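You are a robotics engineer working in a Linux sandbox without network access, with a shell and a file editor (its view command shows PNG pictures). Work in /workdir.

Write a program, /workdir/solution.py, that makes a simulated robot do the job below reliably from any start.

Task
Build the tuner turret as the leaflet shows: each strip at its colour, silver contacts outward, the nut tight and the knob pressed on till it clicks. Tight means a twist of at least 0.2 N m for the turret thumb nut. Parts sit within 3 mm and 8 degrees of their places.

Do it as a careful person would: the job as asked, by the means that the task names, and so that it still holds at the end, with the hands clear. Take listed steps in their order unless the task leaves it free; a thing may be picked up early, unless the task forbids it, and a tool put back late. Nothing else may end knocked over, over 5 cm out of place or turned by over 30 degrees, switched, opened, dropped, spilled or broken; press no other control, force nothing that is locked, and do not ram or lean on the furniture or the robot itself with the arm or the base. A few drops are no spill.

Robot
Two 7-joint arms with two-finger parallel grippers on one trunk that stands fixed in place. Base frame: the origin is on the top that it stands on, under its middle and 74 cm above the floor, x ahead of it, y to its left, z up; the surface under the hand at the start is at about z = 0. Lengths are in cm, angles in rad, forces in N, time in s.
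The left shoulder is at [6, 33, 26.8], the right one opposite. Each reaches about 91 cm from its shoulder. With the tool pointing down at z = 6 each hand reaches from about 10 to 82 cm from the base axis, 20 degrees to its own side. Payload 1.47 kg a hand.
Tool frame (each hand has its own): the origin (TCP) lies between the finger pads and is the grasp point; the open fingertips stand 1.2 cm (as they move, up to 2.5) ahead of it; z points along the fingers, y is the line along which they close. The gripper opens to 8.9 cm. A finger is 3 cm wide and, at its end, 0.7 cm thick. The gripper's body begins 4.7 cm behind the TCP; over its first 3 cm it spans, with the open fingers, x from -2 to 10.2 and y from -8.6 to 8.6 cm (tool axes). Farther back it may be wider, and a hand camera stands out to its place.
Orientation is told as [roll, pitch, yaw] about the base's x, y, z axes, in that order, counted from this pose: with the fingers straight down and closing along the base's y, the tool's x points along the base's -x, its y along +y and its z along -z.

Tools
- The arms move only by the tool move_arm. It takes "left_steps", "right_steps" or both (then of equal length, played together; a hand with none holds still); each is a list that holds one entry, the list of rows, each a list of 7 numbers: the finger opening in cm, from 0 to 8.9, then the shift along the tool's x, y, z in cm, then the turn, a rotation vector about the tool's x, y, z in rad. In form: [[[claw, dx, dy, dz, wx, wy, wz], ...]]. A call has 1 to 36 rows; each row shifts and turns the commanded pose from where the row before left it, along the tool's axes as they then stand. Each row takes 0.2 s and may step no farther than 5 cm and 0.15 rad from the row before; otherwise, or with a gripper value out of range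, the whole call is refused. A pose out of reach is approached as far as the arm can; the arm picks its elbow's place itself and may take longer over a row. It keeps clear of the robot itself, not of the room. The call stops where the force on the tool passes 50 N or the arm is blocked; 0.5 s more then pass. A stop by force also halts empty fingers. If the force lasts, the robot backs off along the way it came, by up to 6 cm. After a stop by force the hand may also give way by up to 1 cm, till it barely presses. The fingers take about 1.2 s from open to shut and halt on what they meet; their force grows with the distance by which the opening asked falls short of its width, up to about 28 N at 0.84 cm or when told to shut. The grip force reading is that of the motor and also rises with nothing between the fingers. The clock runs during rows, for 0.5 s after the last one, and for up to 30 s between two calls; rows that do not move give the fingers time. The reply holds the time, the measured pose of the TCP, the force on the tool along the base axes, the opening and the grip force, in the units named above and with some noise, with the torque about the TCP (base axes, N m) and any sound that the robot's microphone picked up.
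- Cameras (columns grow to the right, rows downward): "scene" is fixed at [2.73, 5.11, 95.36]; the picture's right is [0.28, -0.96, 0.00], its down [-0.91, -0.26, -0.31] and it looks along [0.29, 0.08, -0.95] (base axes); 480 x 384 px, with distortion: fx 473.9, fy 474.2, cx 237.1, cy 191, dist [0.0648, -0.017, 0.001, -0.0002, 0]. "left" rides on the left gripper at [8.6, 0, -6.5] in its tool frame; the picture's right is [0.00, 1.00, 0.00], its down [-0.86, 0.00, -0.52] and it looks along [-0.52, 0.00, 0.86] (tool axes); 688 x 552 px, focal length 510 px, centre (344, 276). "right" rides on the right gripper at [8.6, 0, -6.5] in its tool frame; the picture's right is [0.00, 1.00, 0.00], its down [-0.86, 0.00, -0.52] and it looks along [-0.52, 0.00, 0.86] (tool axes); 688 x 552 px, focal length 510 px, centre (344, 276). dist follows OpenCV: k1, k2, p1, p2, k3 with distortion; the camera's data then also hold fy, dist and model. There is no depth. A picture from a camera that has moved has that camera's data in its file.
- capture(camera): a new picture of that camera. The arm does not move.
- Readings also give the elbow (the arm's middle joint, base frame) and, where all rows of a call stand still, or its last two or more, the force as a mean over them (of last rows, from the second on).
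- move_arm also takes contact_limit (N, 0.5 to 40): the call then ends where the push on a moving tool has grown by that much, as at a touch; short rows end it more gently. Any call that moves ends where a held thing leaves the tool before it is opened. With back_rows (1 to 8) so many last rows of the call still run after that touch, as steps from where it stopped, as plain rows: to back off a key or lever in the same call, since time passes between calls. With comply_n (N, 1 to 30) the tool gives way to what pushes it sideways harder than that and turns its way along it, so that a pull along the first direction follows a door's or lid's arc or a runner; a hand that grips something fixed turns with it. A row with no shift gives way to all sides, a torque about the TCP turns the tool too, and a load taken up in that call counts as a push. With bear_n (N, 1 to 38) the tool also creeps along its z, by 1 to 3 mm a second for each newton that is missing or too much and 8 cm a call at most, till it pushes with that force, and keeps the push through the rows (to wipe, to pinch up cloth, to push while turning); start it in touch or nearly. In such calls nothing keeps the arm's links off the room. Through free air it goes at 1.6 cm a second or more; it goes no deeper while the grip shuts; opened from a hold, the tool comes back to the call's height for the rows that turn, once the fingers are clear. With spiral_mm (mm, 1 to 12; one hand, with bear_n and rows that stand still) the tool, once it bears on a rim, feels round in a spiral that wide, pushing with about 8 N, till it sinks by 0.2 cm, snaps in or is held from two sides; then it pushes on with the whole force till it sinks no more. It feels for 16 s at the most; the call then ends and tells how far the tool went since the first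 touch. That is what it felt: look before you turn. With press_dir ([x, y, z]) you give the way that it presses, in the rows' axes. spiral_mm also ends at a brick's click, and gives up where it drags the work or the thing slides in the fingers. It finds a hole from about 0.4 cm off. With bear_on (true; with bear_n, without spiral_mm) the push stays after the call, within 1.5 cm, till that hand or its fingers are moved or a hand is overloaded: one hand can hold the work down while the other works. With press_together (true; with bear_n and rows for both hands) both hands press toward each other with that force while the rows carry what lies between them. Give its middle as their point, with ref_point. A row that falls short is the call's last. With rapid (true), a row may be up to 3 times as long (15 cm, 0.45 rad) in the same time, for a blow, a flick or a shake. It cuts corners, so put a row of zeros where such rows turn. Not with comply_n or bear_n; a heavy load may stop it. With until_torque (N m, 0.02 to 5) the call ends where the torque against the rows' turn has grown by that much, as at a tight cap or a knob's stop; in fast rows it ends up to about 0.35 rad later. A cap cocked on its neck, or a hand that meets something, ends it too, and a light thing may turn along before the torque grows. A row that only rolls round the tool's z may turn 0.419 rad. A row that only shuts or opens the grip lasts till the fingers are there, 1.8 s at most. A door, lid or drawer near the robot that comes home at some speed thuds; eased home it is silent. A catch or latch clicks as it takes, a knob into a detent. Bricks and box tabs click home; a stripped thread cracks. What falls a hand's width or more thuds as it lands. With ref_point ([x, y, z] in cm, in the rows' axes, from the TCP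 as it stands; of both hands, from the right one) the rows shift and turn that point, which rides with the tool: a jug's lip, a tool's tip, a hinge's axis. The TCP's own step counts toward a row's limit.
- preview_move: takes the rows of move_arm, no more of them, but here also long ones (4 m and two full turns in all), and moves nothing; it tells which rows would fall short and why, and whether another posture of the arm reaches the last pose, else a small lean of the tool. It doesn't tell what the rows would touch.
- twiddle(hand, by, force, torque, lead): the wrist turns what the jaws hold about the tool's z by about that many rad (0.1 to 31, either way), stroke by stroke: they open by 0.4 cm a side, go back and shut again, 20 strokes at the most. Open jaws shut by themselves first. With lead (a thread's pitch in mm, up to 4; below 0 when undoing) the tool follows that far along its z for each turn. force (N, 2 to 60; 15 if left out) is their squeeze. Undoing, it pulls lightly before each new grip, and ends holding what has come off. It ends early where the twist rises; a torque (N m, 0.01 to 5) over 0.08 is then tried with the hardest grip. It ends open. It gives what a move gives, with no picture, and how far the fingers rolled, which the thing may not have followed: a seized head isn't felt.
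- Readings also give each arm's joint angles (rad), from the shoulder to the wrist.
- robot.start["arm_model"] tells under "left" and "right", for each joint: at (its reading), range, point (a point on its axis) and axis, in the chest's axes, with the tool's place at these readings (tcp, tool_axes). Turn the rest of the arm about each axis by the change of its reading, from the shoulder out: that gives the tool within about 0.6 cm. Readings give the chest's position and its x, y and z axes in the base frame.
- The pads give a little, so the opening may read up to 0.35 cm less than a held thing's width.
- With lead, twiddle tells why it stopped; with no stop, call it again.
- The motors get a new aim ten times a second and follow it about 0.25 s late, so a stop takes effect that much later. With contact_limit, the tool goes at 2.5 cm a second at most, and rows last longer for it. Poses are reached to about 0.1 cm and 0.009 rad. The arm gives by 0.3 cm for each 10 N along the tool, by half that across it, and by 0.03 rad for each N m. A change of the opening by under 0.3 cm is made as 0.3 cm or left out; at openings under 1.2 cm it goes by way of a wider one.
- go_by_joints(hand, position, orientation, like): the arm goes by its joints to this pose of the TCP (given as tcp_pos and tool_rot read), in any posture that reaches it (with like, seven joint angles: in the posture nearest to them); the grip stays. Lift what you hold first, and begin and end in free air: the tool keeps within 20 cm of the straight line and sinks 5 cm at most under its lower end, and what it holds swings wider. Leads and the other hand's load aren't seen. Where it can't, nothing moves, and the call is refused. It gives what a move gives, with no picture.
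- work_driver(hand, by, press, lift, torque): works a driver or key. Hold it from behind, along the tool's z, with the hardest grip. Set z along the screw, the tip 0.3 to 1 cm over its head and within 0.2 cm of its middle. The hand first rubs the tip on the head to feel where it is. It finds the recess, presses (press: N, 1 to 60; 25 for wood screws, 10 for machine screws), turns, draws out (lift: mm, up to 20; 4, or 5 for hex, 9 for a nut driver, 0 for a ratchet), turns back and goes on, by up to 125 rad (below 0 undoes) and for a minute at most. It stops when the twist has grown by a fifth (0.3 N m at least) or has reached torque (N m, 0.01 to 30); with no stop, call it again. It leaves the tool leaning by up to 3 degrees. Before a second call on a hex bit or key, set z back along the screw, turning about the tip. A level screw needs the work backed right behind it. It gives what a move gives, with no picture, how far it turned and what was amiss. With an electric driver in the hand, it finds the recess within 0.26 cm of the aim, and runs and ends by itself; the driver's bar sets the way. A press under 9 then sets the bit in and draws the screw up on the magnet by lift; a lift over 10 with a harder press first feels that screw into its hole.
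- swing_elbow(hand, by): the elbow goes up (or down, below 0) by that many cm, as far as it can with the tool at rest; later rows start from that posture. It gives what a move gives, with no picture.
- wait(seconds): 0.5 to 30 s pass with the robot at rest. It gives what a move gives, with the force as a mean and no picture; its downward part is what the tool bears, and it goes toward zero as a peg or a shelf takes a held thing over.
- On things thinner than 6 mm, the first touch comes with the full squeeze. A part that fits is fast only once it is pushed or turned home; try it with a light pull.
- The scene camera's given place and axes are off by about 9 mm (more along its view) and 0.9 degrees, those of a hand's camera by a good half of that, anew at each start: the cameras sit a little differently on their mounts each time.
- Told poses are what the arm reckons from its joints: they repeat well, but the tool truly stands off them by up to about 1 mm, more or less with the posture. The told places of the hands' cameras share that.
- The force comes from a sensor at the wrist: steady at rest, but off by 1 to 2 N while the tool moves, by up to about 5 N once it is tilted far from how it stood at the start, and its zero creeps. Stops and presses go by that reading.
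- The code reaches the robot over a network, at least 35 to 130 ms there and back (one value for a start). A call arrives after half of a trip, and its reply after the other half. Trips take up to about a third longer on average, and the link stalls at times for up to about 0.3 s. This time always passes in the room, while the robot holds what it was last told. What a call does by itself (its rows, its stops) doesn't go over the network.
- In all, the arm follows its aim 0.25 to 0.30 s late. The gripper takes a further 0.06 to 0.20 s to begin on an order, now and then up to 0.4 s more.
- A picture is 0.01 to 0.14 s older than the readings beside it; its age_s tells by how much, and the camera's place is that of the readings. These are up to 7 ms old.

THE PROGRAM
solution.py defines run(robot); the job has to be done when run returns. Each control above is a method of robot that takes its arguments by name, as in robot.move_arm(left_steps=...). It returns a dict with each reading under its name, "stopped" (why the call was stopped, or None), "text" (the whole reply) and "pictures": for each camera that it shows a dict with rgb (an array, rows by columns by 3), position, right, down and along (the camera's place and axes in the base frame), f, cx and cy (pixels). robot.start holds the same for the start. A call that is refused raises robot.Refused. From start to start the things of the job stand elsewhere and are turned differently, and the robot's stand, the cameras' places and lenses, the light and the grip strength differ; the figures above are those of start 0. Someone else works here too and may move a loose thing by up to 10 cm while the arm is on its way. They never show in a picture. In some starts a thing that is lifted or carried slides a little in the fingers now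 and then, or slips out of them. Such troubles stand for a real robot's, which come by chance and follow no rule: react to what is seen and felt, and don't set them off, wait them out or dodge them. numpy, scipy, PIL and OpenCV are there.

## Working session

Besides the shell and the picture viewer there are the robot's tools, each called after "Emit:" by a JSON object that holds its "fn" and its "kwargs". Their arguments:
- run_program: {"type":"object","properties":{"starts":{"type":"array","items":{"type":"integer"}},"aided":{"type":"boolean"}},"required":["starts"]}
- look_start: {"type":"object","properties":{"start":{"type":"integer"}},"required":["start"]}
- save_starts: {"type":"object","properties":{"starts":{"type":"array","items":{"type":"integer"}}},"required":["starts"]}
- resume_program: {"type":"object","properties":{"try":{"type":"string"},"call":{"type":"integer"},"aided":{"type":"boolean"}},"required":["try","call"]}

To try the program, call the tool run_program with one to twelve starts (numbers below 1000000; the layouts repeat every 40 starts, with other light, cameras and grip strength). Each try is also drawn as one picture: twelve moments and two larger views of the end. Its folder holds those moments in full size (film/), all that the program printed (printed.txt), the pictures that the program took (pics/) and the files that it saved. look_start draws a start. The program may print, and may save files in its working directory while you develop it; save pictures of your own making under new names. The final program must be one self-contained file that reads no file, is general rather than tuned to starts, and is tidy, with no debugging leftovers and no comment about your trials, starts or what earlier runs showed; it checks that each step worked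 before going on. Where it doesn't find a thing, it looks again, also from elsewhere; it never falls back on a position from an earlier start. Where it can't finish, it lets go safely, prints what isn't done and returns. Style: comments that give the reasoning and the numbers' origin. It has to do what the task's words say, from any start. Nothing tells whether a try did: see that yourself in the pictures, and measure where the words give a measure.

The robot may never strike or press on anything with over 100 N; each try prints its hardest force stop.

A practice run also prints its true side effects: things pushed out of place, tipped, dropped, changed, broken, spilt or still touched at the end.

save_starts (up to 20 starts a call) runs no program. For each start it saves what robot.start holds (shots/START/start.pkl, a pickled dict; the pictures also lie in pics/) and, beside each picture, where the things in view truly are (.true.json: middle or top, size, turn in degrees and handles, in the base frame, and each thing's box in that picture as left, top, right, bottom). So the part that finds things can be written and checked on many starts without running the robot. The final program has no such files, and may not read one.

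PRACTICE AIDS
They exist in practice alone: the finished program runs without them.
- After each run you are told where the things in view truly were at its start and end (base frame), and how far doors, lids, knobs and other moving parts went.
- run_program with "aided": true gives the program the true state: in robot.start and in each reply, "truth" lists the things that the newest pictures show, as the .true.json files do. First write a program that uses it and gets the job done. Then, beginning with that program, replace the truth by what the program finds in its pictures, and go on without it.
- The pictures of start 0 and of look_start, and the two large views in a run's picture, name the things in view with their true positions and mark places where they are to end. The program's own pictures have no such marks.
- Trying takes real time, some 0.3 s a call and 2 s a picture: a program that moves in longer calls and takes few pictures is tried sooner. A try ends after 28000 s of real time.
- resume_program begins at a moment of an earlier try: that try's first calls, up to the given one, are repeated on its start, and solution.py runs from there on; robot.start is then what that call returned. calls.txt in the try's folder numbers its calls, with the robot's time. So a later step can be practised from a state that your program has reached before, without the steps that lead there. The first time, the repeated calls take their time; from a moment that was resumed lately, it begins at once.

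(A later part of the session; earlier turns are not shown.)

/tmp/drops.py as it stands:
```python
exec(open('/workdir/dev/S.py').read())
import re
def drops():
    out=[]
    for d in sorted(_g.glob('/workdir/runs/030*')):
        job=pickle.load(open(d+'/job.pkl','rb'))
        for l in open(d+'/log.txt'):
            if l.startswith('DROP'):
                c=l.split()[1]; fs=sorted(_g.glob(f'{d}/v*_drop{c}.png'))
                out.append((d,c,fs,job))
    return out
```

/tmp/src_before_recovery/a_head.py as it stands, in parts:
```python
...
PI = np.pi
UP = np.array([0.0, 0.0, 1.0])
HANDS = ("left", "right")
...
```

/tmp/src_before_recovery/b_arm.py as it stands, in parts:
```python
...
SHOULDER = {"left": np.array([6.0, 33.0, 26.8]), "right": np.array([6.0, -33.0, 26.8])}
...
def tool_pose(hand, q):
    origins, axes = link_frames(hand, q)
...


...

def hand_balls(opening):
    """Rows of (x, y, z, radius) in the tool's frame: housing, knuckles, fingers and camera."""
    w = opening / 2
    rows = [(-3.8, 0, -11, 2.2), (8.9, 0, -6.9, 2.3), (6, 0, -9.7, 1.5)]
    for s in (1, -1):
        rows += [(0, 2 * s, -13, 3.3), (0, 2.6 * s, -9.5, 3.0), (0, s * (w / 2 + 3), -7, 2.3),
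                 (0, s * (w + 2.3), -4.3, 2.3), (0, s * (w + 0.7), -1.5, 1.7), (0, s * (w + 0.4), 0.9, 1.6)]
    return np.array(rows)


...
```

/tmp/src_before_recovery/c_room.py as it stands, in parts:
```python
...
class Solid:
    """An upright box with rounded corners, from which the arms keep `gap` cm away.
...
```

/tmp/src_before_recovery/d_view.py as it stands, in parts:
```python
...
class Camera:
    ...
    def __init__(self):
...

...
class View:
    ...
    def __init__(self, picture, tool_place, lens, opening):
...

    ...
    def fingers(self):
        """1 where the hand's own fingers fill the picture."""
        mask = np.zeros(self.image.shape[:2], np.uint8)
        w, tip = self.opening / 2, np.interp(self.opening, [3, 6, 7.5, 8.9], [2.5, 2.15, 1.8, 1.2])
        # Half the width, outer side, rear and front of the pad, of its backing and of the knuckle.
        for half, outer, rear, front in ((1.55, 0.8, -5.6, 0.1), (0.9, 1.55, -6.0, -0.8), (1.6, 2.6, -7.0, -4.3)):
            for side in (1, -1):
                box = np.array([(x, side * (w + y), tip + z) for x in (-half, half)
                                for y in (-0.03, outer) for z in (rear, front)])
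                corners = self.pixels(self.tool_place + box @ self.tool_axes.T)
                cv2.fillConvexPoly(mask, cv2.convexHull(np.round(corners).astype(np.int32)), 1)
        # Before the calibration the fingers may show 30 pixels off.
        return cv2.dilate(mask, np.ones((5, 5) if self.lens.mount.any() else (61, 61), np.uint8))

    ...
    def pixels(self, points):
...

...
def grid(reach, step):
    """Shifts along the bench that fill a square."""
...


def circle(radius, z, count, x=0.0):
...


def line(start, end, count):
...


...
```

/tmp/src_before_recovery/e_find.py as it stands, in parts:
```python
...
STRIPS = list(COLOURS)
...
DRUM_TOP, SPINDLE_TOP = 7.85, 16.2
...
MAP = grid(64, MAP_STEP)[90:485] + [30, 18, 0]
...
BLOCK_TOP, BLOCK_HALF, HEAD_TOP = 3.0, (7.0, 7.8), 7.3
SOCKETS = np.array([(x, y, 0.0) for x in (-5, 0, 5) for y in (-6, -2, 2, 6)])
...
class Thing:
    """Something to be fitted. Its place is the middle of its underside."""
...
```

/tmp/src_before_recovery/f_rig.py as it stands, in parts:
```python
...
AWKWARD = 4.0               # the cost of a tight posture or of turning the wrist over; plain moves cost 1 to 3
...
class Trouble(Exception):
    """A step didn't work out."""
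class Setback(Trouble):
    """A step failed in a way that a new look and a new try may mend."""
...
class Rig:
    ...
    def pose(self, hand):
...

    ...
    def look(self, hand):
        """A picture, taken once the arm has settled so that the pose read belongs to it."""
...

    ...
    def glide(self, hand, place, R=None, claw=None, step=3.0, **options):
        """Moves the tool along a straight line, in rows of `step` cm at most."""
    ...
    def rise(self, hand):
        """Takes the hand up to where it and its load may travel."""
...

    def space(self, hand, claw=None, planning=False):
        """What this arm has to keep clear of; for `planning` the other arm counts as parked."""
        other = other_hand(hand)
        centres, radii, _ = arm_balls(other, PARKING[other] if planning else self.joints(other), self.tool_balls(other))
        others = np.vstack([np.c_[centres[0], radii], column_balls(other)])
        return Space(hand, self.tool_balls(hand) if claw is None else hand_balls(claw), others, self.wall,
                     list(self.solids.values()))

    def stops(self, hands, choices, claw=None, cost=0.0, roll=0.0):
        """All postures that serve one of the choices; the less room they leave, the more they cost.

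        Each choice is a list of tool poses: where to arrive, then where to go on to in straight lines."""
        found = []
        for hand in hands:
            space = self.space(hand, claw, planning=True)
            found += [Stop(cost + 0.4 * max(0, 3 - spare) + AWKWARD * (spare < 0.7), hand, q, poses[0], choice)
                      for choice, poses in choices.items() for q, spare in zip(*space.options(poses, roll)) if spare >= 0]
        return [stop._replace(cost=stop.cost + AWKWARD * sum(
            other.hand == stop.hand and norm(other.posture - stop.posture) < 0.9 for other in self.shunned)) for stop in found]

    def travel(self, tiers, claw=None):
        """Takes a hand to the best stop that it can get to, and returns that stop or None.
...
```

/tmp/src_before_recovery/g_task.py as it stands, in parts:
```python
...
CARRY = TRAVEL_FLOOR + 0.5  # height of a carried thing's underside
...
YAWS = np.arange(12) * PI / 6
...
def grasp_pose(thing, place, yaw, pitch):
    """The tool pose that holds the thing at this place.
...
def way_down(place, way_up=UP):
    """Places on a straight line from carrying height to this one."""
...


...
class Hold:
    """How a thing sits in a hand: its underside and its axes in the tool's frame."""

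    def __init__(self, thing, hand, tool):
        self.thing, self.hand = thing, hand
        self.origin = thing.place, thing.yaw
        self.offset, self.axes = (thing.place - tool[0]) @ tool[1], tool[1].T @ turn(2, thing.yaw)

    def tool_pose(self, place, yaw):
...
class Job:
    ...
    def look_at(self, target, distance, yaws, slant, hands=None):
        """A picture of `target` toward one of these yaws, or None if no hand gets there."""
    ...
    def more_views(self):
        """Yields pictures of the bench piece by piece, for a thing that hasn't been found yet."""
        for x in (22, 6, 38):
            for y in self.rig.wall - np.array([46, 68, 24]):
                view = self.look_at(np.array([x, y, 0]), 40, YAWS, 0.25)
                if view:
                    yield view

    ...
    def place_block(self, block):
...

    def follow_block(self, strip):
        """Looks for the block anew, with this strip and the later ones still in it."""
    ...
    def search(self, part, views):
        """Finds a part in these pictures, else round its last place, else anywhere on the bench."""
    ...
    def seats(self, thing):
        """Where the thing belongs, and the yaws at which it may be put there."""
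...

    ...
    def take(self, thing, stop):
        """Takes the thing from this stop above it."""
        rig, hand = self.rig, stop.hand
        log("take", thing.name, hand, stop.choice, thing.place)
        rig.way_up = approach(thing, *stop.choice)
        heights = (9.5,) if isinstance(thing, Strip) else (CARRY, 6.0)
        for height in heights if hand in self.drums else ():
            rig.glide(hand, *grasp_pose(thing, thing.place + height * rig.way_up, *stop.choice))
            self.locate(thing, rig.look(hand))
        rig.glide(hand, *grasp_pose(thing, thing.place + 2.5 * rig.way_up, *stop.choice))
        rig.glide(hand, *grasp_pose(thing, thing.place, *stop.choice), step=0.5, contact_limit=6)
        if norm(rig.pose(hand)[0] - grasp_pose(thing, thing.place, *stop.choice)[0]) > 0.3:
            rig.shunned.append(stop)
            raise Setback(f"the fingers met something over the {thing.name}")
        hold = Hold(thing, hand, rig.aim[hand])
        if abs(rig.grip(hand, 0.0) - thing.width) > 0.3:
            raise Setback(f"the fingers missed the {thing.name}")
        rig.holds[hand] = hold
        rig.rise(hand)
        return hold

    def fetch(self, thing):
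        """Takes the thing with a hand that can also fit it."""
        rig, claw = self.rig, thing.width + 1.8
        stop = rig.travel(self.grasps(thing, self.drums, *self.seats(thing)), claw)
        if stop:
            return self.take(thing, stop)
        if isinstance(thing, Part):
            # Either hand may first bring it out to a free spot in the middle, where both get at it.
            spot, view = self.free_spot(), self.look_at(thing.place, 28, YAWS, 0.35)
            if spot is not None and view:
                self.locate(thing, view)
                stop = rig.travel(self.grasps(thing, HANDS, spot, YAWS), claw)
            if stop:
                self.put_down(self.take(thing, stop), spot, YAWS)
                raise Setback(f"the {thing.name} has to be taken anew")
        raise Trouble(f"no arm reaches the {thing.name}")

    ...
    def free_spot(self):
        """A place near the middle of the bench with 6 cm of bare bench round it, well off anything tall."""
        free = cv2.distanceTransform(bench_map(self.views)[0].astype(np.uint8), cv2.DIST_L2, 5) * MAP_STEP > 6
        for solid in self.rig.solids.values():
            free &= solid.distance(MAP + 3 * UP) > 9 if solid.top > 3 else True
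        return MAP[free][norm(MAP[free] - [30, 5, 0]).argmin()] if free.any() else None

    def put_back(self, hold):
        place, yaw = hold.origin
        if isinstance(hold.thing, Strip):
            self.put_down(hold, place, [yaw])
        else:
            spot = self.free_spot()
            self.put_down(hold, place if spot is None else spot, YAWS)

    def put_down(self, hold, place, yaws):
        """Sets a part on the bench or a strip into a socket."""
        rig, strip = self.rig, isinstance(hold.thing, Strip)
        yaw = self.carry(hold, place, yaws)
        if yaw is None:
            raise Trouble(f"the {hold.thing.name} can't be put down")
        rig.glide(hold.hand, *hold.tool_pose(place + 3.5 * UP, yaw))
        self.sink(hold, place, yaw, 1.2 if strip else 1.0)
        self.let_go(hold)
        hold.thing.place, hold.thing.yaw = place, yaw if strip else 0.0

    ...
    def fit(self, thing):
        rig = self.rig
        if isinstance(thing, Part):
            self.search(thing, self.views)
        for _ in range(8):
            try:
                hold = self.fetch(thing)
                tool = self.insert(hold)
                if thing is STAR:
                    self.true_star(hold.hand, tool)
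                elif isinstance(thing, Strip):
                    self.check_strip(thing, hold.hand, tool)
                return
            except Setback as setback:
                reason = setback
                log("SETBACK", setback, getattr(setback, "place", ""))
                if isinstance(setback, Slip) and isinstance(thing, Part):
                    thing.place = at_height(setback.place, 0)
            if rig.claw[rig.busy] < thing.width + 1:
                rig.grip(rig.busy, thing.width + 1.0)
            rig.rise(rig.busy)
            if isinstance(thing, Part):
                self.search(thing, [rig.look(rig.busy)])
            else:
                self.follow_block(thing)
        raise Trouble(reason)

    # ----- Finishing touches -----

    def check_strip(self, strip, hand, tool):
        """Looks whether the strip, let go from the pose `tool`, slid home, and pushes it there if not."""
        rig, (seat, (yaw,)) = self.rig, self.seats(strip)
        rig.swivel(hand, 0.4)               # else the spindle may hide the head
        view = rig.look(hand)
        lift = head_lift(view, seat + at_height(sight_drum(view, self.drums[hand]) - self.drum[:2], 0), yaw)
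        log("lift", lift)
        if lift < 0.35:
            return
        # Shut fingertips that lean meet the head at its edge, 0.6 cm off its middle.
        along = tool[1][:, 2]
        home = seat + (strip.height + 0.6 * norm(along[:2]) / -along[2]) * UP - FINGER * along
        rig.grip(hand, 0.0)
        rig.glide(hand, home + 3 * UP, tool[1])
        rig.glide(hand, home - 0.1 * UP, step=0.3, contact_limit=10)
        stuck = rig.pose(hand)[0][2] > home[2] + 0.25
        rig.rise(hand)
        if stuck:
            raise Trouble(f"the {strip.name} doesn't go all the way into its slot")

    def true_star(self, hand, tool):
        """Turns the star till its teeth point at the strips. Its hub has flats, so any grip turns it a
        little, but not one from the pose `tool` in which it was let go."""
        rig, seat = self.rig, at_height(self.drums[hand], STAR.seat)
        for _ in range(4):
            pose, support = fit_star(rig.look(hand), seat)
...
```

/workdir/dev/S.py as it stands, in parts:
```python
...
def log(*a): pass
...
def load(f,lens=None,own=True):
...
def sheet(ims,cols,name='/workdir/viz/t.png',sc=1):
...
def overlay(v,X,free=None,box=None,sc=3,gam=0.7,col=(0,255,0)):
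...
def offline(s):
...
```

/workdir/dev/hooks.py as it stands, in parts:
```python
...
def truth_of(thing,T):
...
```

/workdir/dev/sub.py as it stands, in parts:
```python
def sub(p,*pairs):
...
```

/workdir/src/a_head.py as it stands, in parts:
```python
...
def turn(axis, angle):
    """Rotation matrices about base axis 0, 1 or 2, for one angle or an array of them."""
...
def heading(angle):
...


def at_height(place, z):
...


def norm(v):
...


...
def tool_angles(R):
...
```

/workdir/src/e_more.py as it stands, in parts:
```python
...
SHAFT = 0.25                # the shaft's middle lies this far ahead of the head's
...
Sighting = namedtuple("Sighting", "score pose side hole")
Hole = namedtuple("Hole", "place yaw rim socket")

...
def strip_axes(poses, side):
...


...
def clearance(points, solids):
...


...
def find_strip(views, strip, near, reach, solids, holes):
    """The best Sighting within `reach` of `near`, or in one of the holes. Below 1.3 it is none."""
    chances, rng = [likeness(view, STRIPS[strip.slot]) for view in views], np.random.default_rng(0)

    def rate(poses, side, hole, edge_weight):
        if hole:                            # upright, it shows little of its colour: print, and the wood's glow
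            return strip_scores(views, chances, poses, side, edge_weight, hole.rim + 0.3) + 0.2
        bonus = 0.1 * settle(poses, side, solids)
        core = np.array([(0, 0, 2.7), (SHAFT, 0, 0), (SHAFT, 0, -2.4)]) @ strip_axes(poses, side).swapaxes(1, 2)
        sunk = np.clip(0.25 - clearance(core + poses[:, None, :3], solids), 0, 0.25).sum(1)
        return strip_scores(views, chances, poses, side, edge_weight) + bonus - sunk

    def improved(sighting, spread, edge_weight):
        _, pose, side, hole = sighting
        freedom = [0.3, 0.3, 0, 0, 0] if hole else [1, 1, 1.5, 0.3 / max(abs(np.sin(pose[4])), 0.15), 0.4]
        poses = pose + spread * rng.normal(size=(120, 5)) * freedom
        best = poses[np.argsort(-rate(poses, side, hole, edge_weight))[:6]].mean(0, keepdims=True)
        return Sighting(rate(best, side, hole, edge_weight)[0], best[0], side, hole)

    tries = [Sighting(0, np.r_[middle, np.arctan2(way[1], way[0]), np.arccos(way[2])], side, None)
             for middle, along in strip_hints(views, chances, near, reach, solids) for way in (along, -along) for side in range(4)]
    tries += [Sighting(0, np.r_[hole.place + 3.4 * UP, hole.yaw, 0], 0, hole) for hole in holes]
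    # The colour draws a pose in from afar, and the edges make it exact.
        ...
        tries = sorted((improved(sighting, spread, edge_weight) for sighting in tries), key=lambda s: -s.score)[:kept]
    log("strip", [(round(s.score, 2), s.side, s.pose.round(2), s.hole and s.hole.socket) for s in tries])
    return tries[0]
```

```bash
cd /workdir && cat > /tmp/edit1.py <<'EOF'
exec(open('/workdir/dev/sub.py').read())
sub('src/e_more.py',
 ('Hole = namedtuple("Hole", "place yaw rim socket")','Hole = namedtuple("Hole", "place yaw rim")'),
 ('s.hole and s.hole.socket','bool(s.hole)'))
open('/workdir/src/e_more.py','a').write('''

# Where the fingers can take it (head, middle, foot, or end to end): the point, the axis they close on, the width there.
STRIP_GRIPS = [((0, 0, 2.7), 1, 1.2), ((0, 0, 2.7), 0, 1.2), ((0.2, 0, -0.4), 1, 1.2), ((0.3, 0, -0.4), 0, 0.7),
               ((0.2, 0, -2.9), 1, 1.15), ((0.25, 0, -2.9), 0, 0.7), ((0.2, 0, 0), 2, 6.8)]
# How far off the pads' middle line that point may lie and how far behind their tips, the surest first.
BITES = ((0, 0.9), (0, 0.42), (0.9, 0.42), (-0.9, 0.42), (1.2, 0.3), (-1.2, 0.3), (0, 0.25), (1.2, 0.22), (-1.2, 0.22))


def finger_points(opening):
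    """Points all over both fingers' pads and their backing, in the tool's frame."""
    one = np.array(list(product(np.linspace(-1.5, 1.5, 5), (0, 0.7), range(5))) + list(product((-0.9, 0, 0.9), (1.4,), range(1, 5))))
    one = one * [1, 1, -1] + [0, opening / 2, reach_of_tips(opening)]
    return np.vstack([one, one * [1, -1, 1]])


def strip_grips(middle, R, solids):
    """Yields the tool poses in which the fingers get round a strip, each with its row of STRIP_GRIPS and of BITES."""
    for (k, (point, axis, width)), sign, lean in product(enumerate(STRIP_GRIPS), (1, -1), np.arange(-3, 4) * PI / 12):
        y = sign * R[:, axis]
        if abs(y[2]) > 0.6:
            continue
        z = (y * y[2] - UP) / np.sqrt(1 - y[2] ** 2)
        axes = np.c_[np.cross(y, z), y, z] @ turn(1, lean)
        fingers = np.vstack([finger_points(width), finger_points(width + 1.0)]) @ axes.T
        for bite, (x, depth) in enumerate(BITES):
            place = middle + R @ point - axes @ [x, 0, reach_of_tips(width) - depth]
            if clearance(place + fingers, solids).min() > 0.12:
                yield (place, axes), k, bite
                break
''')
sub('src/b_arm.py',('def hand_balls(opening):','''def reach_of_tips(opening):
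    """How far the fingertips stand ahead of the TCP."""
    return np.interp(opening, [3, 6, 7.5, 8.9], [2.5, 2.15, 1.8, 1.2])


def hand_balls(opening):'''))
sub('src/d_view.py',('np.interp(self.opening, [3, 6, 7.5, 8.9], [2.5, 2.15, 1.8, 1.2])','reach_of_tips(self.opening)'))
sub('src/f_rig.py',
 ('def space(self, hand, claw=None, planning=False):','def space(self, hand, claw=None, planning=False, solids=None):'),
 ('                     list(self.solids.values()))','                     solids or list(self.solids.values()))'),
 ('def stops(self, hands, choices, claw=None, cost=0.0, roll=0.0):','def stops(self, hands, choices, claw=None, cost=0.0, roll=0.0, solids=None):'),
 ('space = self.space(hand, claw, planning=True)','space = self.space(hand, claw, True, solids)'))
sub('src/g_task.py',
 ('''    def __init__(self, thing, hand, tool):
        self.thing, self.hand = thing, hand
        self.origin = thing.place, thing.yaw
        self.offset, self.axes = (thing.place - tool[0]) @ tool[1], tool[1].T @ turn(2, thing.yaw)
''','''    def __init__(self, thing, hand, tool, frame):
        self.thing, self.hand = thing, hand
        self.offset, self.axes = (frame[0] - tool[0]) @ tool[1], tool[1].T @ frame[1]
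'''),
 ('''        rig.glide(hand, *grasp_pose(thing, thing.place + 2.5 * rig.way_up, *stop.choice))
        rig.glide(hand, *grasp_pose(thing, thing.place, *stop.choice), step=0.5, contact_limit=6)
        if norm(rig.pose(hand)[0] - grasp_pose(thing, thing.place, *stop.choice)[0]) > 0.3:
            rig.shunned.append(stop)
            raise Setback(f"the fingers met something over the {thing.name}")
        hold = Hold(thing, hand, rig.aim[hand])
        if abs(rig.grip(hand, 0.0) - thing.width) > 0.3:
            raise Setback(f"the fingers missed the {thing.name}")
        rig.holds[hand] = hold
        rig.rise(hand)
        return hold
''','''        tool = grasp_pose(thing, thing.place, *stop.choice)
        return self.seize(thing, (thing.place, turn(2, thing.yaw)), stop, tool, 2.5)

    def seize(self, thing, frame, stop, tool, feel):
        """Goes down to the pose `tool`, the last `feel` cm gently, and lifts the thing whose place and axes are `frame`."""
        rig, hand = self.rig, stop.hand
        rig.glide(hand, tool[0] + feel * rig.way_up, tool[1], claw=max(rig.claw[hand], thing.width + 1.0))
        rig.glide(hand, *tool, step=0.5, contact_limit=6)
        if norm(rig.pose(hand)[0] - tool[0]) > 0.3:
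            rig.shunned.append(stop)
            raise Setback(f"the fingers met something over the {thing.name}")
        hold = Hold(thing, hand, rig.aim[hand], frame)
        if abs(rig.grip(hand, 0.0) - thing.width) > 0.3:
            raise Setback(f"the fingers missed the {thing.name}")
        rig.holds[hand] = hold
        rig.rise(hand)
        return hold
'''),
 ('''        place, yaw = hold.origin
        if isinstance(hold.thing, Strip):
            self.put_down(hold, place, [yaw])
        else:
            spot = self.free_spot()
            self.put_down(hold, place if spot is None else spot, YAWS)
''','''        if isinstance(hold.thing, Strip):
            self.put_down(hold, hold.thing.place, [hold.thing.yaw])
        else:
            self.put_down(hold, self.free_spot(), YAWS)
'''),
 ('"""Sets a part on the bench or a strip into a socket."""','"""Sets a thing on the bench or a strip into a socket."""'),
 ('''        return MAP[free][norm(MAP[free] - [30, 5, 0]).argmin()] if free.any() else None
''','''        if not free.any():
            raise Trouble("there is no free spot on the bench")
        return MAP[free][norm(MAP[free] - [30, 5, 0]).argmin()]
'''),
 ('            if spot is not None and view:\n','            if view:\n'),
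 ('''                reason = setback
                log("SETBACK", setback, getattr(setback, "place", ""))
                if isinstance(setback, Slip) and isinstance(thing, Part):
                    thing.place = at_height(setback.place, 0)
            if rig.claw[rig.busy] < thing.width + 1:
                rig.grip(rig.busy, thing.width + 1.0)
            rig.rise(rig.busy)
            if isinstance(thing, Part):
                self.search(thing, [rig.look(rig.busy)])
            else:
                self.follow_block(thing)
        raise Trouble(reason)
''','''                reason = setback
                log("SETBACK", setback, getattr(setback, "place", ""))
            self.back_off(thing)
            slipped = isinstance(reason, Slip)
            if isinstance(thing, Part):
                thing.place = at_height(reason.place, 0) if slipped else thing.place
                self.search(thing, [rig.look(rig.busy)])
                continue
            near = reason.place if slipped else thing.place
            if not slipped:
                self.follow_block(thing)
            self.regain(thing, near)
            if norm(thing.place - self.seats(thing)[0]) < 0.5:      # it fell into its own slot
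                return
        raise Trouble(reason)

    def back_off(self, thing):
        rig = self.rig
        if rig.claw[rig.busy] < thing.width + 1:
            rig.grip(rig.busy, thing.width + 1.0)
        rig.rise(rig.busy)

    # ----- A strip that has gone astray -----

    def nooks(self, strip):
        """In detail, the solids that it may lie on or lean against, and the holes that it may stand in."""
        block, R = self.block, turn(2, self.block[2])
        solids = list(dict(self.rig.solids, block=Solid(block, BLOCK_TOP, half=BLOCK_HALF, yaw=block[2]),
                           drum=Solid(self.drum, DRUM_TOP, radius=4.4), mast=Solid((0, 0), 7, radius=5)).values())
        solids += [Solid(SHOULDER[hand], top, radius) for hand in HANDS for top, radius in ((11, 5.2), (1.2, 7))]
        holes = []
        for other, socket in zip(self.strips, self.sockets):
            seat, (yaw,) = self.seats(other)
            if other.slot < strip.slot:
                solids.append(Solid(seat, seat[2] + other.height, half=(0.6, 0.6), yaw=yaw))
            else:
                holes.append(Hole(seat, yaw, DRUM_TOP))
            if other.slot > strip.slot:
                solids.append(Solid(other.place, HEAD_TOP, half=(0.6, 0.6), yaw=other.yaw))
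            else:
                place = at_height(block, HEAD_TOP - other.height) + R @ SOCKETS[socket]
                holes += [Hole(place, block[2], BLOCK_TOP), Hole(place + 2 * SHAFT * R[:, 0], block[2] + PI, BLOCK_TOP)]
        return solids, holes

    def seek(self, strip, near, solids, holes):
        """Looks for it from three sides, then closer at what seems to be it; if in vain, farther afield."""
        around = [near + 22 * heading(yaw) for yaw in YAWS[::2]]
        for target in [near] + [place for place in around if place[0] > -8 and place[1] < self.rig.wall - 3] + [near]:
            for distance, reach, yaws in ((40, 18, YAWS), (30, 3, YAWS + PI / 3)):
                target = at_height(target, 2)
                views = list(filter(None, (self.look_at(target, distance, yaws[k:k + 3], 0.4) for k in (0, 4, 8))))
                if not views:
                    break
                sighting = find_strip(views, strip, target, reach, solids, holes)
                target = sighting.pose
            else:
                if sighting.score > 1.3:
                    return sighting
        raise Trouble(f"the {strip.name} wasn't found")

    def stray_grasps(self, strip, middle, R, solids):
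        """Yields tiers of stops over a strip that lies or leans. It can be stood up if it is taken by its head
        with the fingers pointing toward its foot; else it has to be laid out in the open first."""
        rig, tiers = self.rig, ([], [])
        for tool, grip, bite in strip_grips(middle, R, solids):
            lean, slant = np.arccos(np.clip(-np.array([UP, R[:, 2]]) @ tool[1][:, 2], -1, 1))
            camera_under = R[:, 2] @ tool[1][:, 0] < 0
            if grip < 2 and slant < (0.85 if camera_under else 1.35):
                tiers[0].append((lean ** 2 + slant ** 2 + 0.1 * bite, (strip, (middle - 3.4 * R[:, 2], R), tool)))
            elif abs(slant - PI / 2) < 0.6:
                up = np.cross(R[:, 2], np.cross(R[:, 2], tool[1][:, 2])) / np.sin(slant)
                width = STRIP_GRIPS[grip][2]
                under = min(-0.6, ((tool[0] - middle + finger_points(width) @ tool[1].T) @ up).min())
                laid = Thing(strip.name, 1.2, 3.4, width, 0.0, 0.0)
                tiers[1].append((AWKWARD + lean ** 2 + 0.2 * (grip + bite) - under,
                                 (laid, (middle + under * up, np.c_[R[:, 2], np.cross(up, R[:, 2]), up]), tool)))
        for tier in tiers:
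            stops = []
            for cost, (thing, frame, (place, axes)) in sorted(tier, key=lambda entry: entry[0])[:16]:
                poses = [(place + height * UP, axes) for height in np.linspace(CARRY, 0, 4)]
                cost += AWKWARD * sum(norm(stop.pose[0] - poses[0][0]) < 0.8 for stop in rig.shunned)
                stops += [stop._replace(choice=(thing, frame, poses[-1]))
                          for stop in rig.stops(HANDS, {0: poses}, thing.width + 1.0, cost, solids=solids)]
            yield stops

    def regain(self, strip, near):
        """Finds the strip and sees to it that it stands upright, where it can be taken as from its socket."""
        rig, (solids, holes) = self.rig, self.nooks(strip)
        for _ in range(8):
            sighting = self.seek(strip, near, solids, holes)
            near, R = sighting.pose[:3], strip_axes(sighting.pose, sighting.side)
            compare_stray(strip, sighting)
            if R[2, 2] > 0.99:
                strip.place, strip.yaw = near - 3.4 * UP, np.arctan2(R[1, 0], R[0, 0])
                return
            stop = rig.travel(self.stray_grasps(strip, near, R, solids), 1.7)
            if stop is None:
                raise Trouble(f"the fingers can't get at the {strip.name}")
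            thing, frame, tool = stop.choice
            log("stray", stop.hand, "stand" if thing is strip else "lay", thing.width, round(stop.cost, 1), tool[0], tool_angles(tool[1]))
            try:
                self.put_down(self.seize(thing, frame, stop, tool, 8.0), self.free_spot(), YAWS)
                if thing is strip:
                    return
                near = thing.place
            except Setback as setback:
                log("SETBACK stray", setback, getattr(setback, "place", ""))
                rig.shunned.append(stop)
                near = setback.place if isinstance(setback, Slip) else near
                self.back_off(thing)
        raise Trouble(f"the {strip.name} can't be stood up")
'''))
EOF
python /tmp/edit1.py && cat >> dev/hooks.py <<'EOF'

def compare_stray(strip,s):
    t=truth_of(strip,TRUTH)
    log('STRAY',strip.name,'score',round(s.score,2),'side',s.side,'hole',bool(s.hole),s.pose,*(('err',s.pose[:3]-t['centre'],'tilt',round(np.degrees(s.pose[4])),t['tilt']) if t else ()))
EOF
echo "def compare_stray(*a): pass" >> dev/S.py; grep -n "origin" src/g_task.py
```

```text
(no output)
```

```bash
cd /workdir && cat > /tmp/b.py <<'EOF'
exec(open('/tmp/drops.py').read())
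import time,os
cache=pickle.load(open('/tmp/sight.pkl','rb')) if os.path.exists('/tmp/sight.pkl') else {}
for d,c,fs,J in drops():
    s=int(d[-2:]); job=offline(s); rig=job.rig
    job.drum=J['drum']; job.sockets=J['sockets']; job.place_block(J['block'])
    rig.solids['base']=Solid(job.drum,1.4,half=(6.8,6.8),yaw=job.drum[2])
    strip=job.strips[STRIPS.index(c)]; solids,holes=job.nooks(strip)
    if (d,c) not in cache:
        vs=[load(f) for f in fs]
        l=[l for l in open(d+'/log.txt') if l.startswith('DROP '+c)][0]; near=np.array(re.findall(r'\[(.*?)\]',l)[0].split(),float)
        g=find_strip(vs,strip,at_height(near,2),18,solids,holes); cache[d,c]=(g.score,g.pose,g.side,bool(g.hole))
        pickle.dump(cache,open('/tmp/sight.pkl','wb'))
    score,pose,side,hole=cache[d,c]; R=strip_axes(pose,side)
    if R[2,2]>0.99: print(s,c,'upright',hole,round(score,2),pose); continue
    t0=time.time(); out=[]
    for tier in job.stray_grasps(strip,pose[:3],R,solids):
        if not tier: out.append('none'); continue
        b=min(tier,key=lambda s:s.cost); thing,frame,tool=b.choice
        hold=Hold(thing,b.hand,tool,frame); rig.holds[b.hand]=hold
        spot=np.array([36,-5,0.])
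        ends=rig.stops([b.hand],{yaw:[hold.tool_pose(p,yaw) for p in way_down(spot)] for yaw in YAWS},1.2); rig.holds.clear()
        out.append(f"{b.hand} cost {b.cost:.1f} w {thing.width} lean {np.degrees(np.arccos(-tool[1][2,2])):.0f} slant {np.degrees(np.arccos(-R[:,2]@tool[1][:,2])):.0f} ends {len({e.choice for e in ends})} {min([e.cost for e in ends],default=-1):.1f}")
    print(s,c,round(score,2),side,pose,' | '.join(out),f'{time.time()-t0:.1f}s',flush=True)
EOF
timeout 570 python /tmp/b.py
```

```text
74 red upright True 1.89 [29.17 23.99  3.9   3.07  0.  ]
74 yellow 2.03 3 [19.87 44.25  0.6   2.11  1.57] none | left cost 6.4 w 1.2 lean 15 slant 105 ends 12 0.0 1.7s
74 blue 2.15 3 [25.12 19.32  0.6   2.31  1.57] none | left cost 5.4 w 0.7 lean 0 slant 90 ends 12 0.0 2.9s
74 grey upright True 1.76 [24.72 32.32  3.9   3.07  0.  ]
74 brown 1.8 0 [33.64 19.63  0.6   3.04  1.57] none | left cost 6.8 w 1.15 lean 0 slant 90 ends 12 0.0 1.6s
74 pink upright True 2.04 [34.99 31.51  3.9   3.07  0.  ]
75 red upright False 1.39 [23.52 32.19  4.8   3.06  0.  ]
75 yellow 2.02 2 [19.54 48.24  3.41 -1.76  1.5 ] none | left cost 6.1 w 1.2 lean 0 slant 86 ends 12 0.0 1.3s
75 blue 2.32 2 [15.56 42.53  3.41 -0.02  1.5 ] left cost 1.8 w 1.2 lean 30 slant 56 ends 7 0.0 | left cost 6.3 w 1.2 lean 15 slant 71 ends 12 0.0 2.6s
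75 grey upright True 1.47 [12.57 50.59  3.9   3.2   0.  ]
75 brown 1.5 0 [25.85 45.04  0.6   1.78  1.57] none | none 0.4s
75 pink 2.36 2 [33.28 36.34  0.41 -0.76  1.5 ] none | left cost 6.6 w 1.15 lean 0 slant 86 ends 12 0.0 1.3s
76 orange 1.9 0 [24.86 39.82  0.6   2.27  1.57] none | left cost 6.0 w 1.2 lean 15 slant 105 ends 12 0.0 1.9s
76 green 1.9 0 [25.48 28.68  3.6   2.68  1.57] none | left cost 6.0 w 1.2 lean 0 slant 90 ends 12 0.0 1.5s
76 purple 2.19 0 [22.7  17.79  0.6  -2.32  1.57] none | left cost 6.2 w 1.2 lean 0 slant 90 ends 12 0.0 1.4s
76 white 2.08 3 [35.62  7.35  0.6   1.37  1.57] none | left cost 7.0 w 6.8 lean 0 slant 90 ends 11 0.6 2.6s
76 black 1.77 3 [24.46 34.    3.6  -1.18  1.57] left cost 2.2 w 1.2 lean 15 slant 75 ends 2 0.0 | left cost 5.0 w 1.2 lean 0 slant 90 ends 11 0.0 3.0s
76 teal upright True 1.83 [21.08 27.4   3.9   3.01  0.  ]
77 red 1.82 0 [14.41 39.94  0.6   0.83  1.57] none | none 0.4s
77 yellow upright True 1.83 [14.99 53.09  3.9   3.26  0.  ]
77 blue 2.18 2 [ 4.56 42.17  0.41  0.6   1.5 ] none | none 0.7s
77 grey 1.59 1 [ 5.62 55.35  0.6  -1.21  1.57] none | left cost 5.8 w 0.7 lean 0 slant 90 ends 9 0.0 1.6s
77 brown 1.38 1 [15.87 47.88  3.6   2.89  1.57] left cost 2.2 w 1.2 lean 15 slant 75 ends 3 0.0 | left cost 5.0 w 1.2 lean 0 slant 90 ends 12 0.0 2.4s
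77 pink 2.44 0 [33.41 44.37  0.6  -2.86  1.57] left cost 2.2 w 1.2 lean 15 slant 75 ends 3 0.0 | left cost 4.8 w 1.2 lean 0 slant 90 ends 12 0.0 2.9s
79 red 1.63 2 [22.9  15.31  1.13 -0.37  1.27] none | none 2.0s
79 yellow 2.22 0 [21.36 29.58  3.6   2.03  1.57] none | left cost 5.4 w 1.2 lean 0 slant 90 ends 12 0.0 1.8s
79 blue 2.17 2 [18.33 15.79  1.   -0.1   1.3 ] none | none 0.4s
79 grey 1.98 3 [28.03 25.82  3.6   0.06  1.57] left cost 1.3 w 1.2 lean 45 slant 45 ends 11 0.0 | left cost 5.0 w 1.2 lean 0 slant 90 ends 12 0.0 3.0s
79 brown 1.65 1 [30.76 16.69  0.6   0.38  1.57] left cost 1.8 w 1.2 lean 30 slant 60 ends 5 0.0 | left cost 5.0 w 1.2 lean 0 slant 90 ends 12 0.0 2.9s
79 pink 2.47 1 [24.41 39.06  0.6  -0.38  1.57] left cost 1.8 w 1.2 lean 30 slant 60 ends 5 0.0 | left cost 5.9 w 1.2 lean 15 slant 75 ends 12 0.0 2.4s
80 red upright True 2.08 [23.44 24.43  3.9   2.7   0.  ]
80 yellow upright True 2.18 [26.95 31.5   3.9   2.7   0.  ]
80 blue 2.23 0 [21.15 29.09  3.6   0.89  1.57] none | left cost 7.0 w 1.15 lean 0 slant 90 ends 11 0.0 1.3s
80 grey 1.93 1 [15.48 36.33  0.6  -1.95  1.57] none | none 0.8s
80 brown 1.68 2 [29.47 21.61  5.13 -0.43  0.6 ] left cost 0.2 w 1.2 lean 15 slant 19 ends 12 0.0 | left cost 6.3 w 1.2 lean 30 slant 64 ends 11 0.0 3.4s
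80 pink upright False 1.97 [29.87 13.17  4.8   2.56  0.  ]
81 orange upright True 1.97 [21.68 29.33  3.9   3.47  0.  ]
81 green 2.23 2 [30.75 23.2   3.41 -1.65  1.5 ] none | left cost 6.2 w 1.2 lean 15 slant 101 ends 12 0.0 1.7s
81 purple upright True 2.02 [31.15 32.49  3.9   3.47  0.  ]
81 white 2.11 0 [23.14 23.64  3.6   2.61  1.57] none | left cost 5.1 w 1.2 lean 0 slant 90 ends 12 0.0 2.4s
81 black upright True 1.63 [26.33 30.83  3.9   3.47  0.  ]
81 teal 2.28 1 [26.16 12.94  1.93  2.3   1.11] none | left cost 6.3 w 0.7 lean 0 slant 63 ends 11 0.0 2.6s
82 orange 1.86 2 [25.33 47.71  5.77 -0.08  0.54] left cost 0.2 w 1.2 lean 15 slant 16 ends 12 0.0 | left cost 6.2 w 1.2 lean 30 slant 61 ends 9 0.0 3.2s
82 green upright True 1.6 [31.47 42.99  3.9   3.06  0.  ]
82 purple upright True 1.93 [32.11 50.95  3.9   3.06  0.  ]
82 white 2.15 2 [22.48 40.61  3.41 -2.07  1.5 ] left cost 7.2 w 1.2 lean 15 slant 71 ends 4 0.0 | left cost 4.9 w 1.2 lean 0 slant 86 ends 12 0.0 2.5s
82 black 1.88 0 [32.36 34.2   2.   -2.04  1.57] none | left cost 6.2 w 1.2 lean 0 slant 90 ends 12 0.0 1.6s
82 teal upright True 1.98 [21.42 43.72  3.9   3.06  0.  ]
```

```bash
cd /workdir && cat > /tmp/c.py <<'EOF'
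exec(open('/tmp/drops.py').read())
cache=pickle.load(open('/tmp/sight.pkl','rb')); ims=[]
want=sys.argv[1:]
for d,c,fs,J in drops():
    if d[-2:]+c not in want: continue
    s=int(d[-2:]); job=offline(s); rig=job.rig
    job.drum=J['drum']; job.sockets=J['sockets']; job.place_block(J['block'])
    rig.solids['base']=Solid(job.drum,1.4,half=(6.8,6.8),yaw=job.drum[2])
    strip=job.strips[STRIPS.index(c)]; solids,holes=job.nooks(strip)
    score,pose,side,hole=cache[d,c]; R=strip_axes(pose,side)
    G=grid(12,0.08)+at_height(pose,0); H=np.zeros(G.shape[:2])
    for so in solids: H=np.maximum(H,so.top*(so.distance(G)<0))
    im=cv2.applyColorMap(np.uint8(np.clip(H*25,0,255)),cv2.COLORMAP_BONE)
    P=lambda p:(int((p[1]-G[0,0,1])/0.08),int((p[0]-G[0,0,0])/0.08))
    cv2.line(im,P(pose[:3]-3.4*R[:,2]),P(pose[:3]+3.4*R[:,2]),(0,0,255),12); cv2.circle(im,P(pose[:3]+2.7*R[:,2]),7,(0,255,255),-1)
    g=list(strip_grips(pose[:3],R,solids))
    cv2.putText(im,f'{s}{c} side{side} z{pose[2]:.1f} n{len(g)}',(5,15),0,0.5,(0,255,0),1)
    print(s,c,[(k,b,round(np.degrees(np.arccos(-R[:,2]@t[1][:,2])))) for t,k,b in g])
    v=load(fs[0]); px=v.pixels(pose[:3]); im2=overlay(v,pose[None,:3],box=(*px,130),sc=301)
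    ims+= [im,im2]
sheet(ims,6)
EOF
python /tmp/c.py 75brown 77red 77blue 79red 79blue 80grey 74yellow 74blue 75yellow 76green 81white 79yellow | cut -c1-400
```

```text
74 yellow [(1, 4, 45), (1, 4, 60), (1, 4, 75), (1, 1, 90), (1, 5, 105), (1, 5, 120), (1, 5, 135), (1, 4, 135), (1, 4, 120), (1, 4, 105), (1, 1, 90), (1, 5, 75), (1, 5, 60), (1, 5, 45), (3, 4, 45), (3, 4, 60), (3, 4, 75), (3, 1, 90), (3, 5, 105), (3, 5, 120), (3, 5, 135), (3, 4, 135), (3, 4, 120), (3, 4, 105), (3, 1, 90), (3, 5, 75), (3, 5, 60), (3, 5, 45), (5, 4, 45), (5, 4, 60), (5, 4, 75), (5, 1
74 blue [(3, 4, 60), (3, 4, 75), (3, 1, 90), (3, 5, 120), (3, 5, 135), (3, 4, 135), (3, 4, 120), (3, 1, 90), (3, 5, 75), (3, 5, 60), (5, 4, 45), (5, 4, 60), (5, 1, 90), (5, 5, 105), (5, 5, 120), (5, 5, 135), (5, 4, 135), (5, 4, 120), (5, 4, 105), (5, 1, 90), (5, 5, 60), (5, 5, 45)]
75 yellow [(2, 2, 86), (2, 3, 86)]
75 brown []
76 green [(0, 3, 90), (0, 2, 90), (4, 8, 90), (4, 7, 90)]
77 red []
77 blue [(0, 4, 56), (0, 4, 71), (0, 1, 86), (0, 1, 86), (0, 5, 71), (0, 5, 56), (2, 8, 86), (2, 5, 101), (2, 5, 116), (2, 8, 131), (2, 7, 131), (2, 4, 116), (2, 4, 101), (2, 7, 86)]
79 red [(0, 7, 28), (0, 7, 43), (0, 4, 58), (0, 5, 73), (0, 5, 88), (0, 8, 103), (0, 8, 118), (0, 7, 118), (0, 7, 103), (0, 4, 88), (0, 4, 73), (0, 5, 58), (0, 8, 43), (0, 8, 28)]
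79 yellow [(0, 4, 105), (0, 1, 90), (0, 1, 90), (0, 5, 105), (2, 8, 90), (2, 7, 90), (4, 6, 90), (4, 6, 90), (6, 6, 90), (6, 6, 90)]
79 blue []
80 grey [(3, 4, 135), (3, 4, 120), (3, 4, 105), (3, 1, 90), (3, 5, 75), (3, 5, 60), (3, 5, 45), (3, 4, 45), (3, 4, 60), (3, 4, 75), (3, 1, 90), (3, 5, 105), (3, 5, 120), (3, 5, 135), (5, 4, 135), (5, 4, 120), (5, 4, 105), (5, 1, 90), (5, 5, 75), (5, 5, 60), (5, 5, 45), (5, 4, 45), (5, 4, 60), (5, 4, 75), (5, 1, 90), (5, 5, 105), (5, 5, 120), (5, 5, 135), (6, 4, 90), (6, 3, 90), (6, 5, 90), (6, 5, 
81 white [(0, 4, 135), (0, 4, 120), (0, 4, 105), (0, 1, 90), (0, 5, 75), (0, 5, 60), (0, 5, 45), (0, 4, 45), (0, 4, 60), (0, 4, 75), (0, 1, 90), (0, 5, 105), (0, 5, 120), (0, 5, 135), (2, 7, 90), (2, 8, 90), (4, 8, 90), (4, 7, 90), (6, 6, 90), (6, 6, 90)]
```

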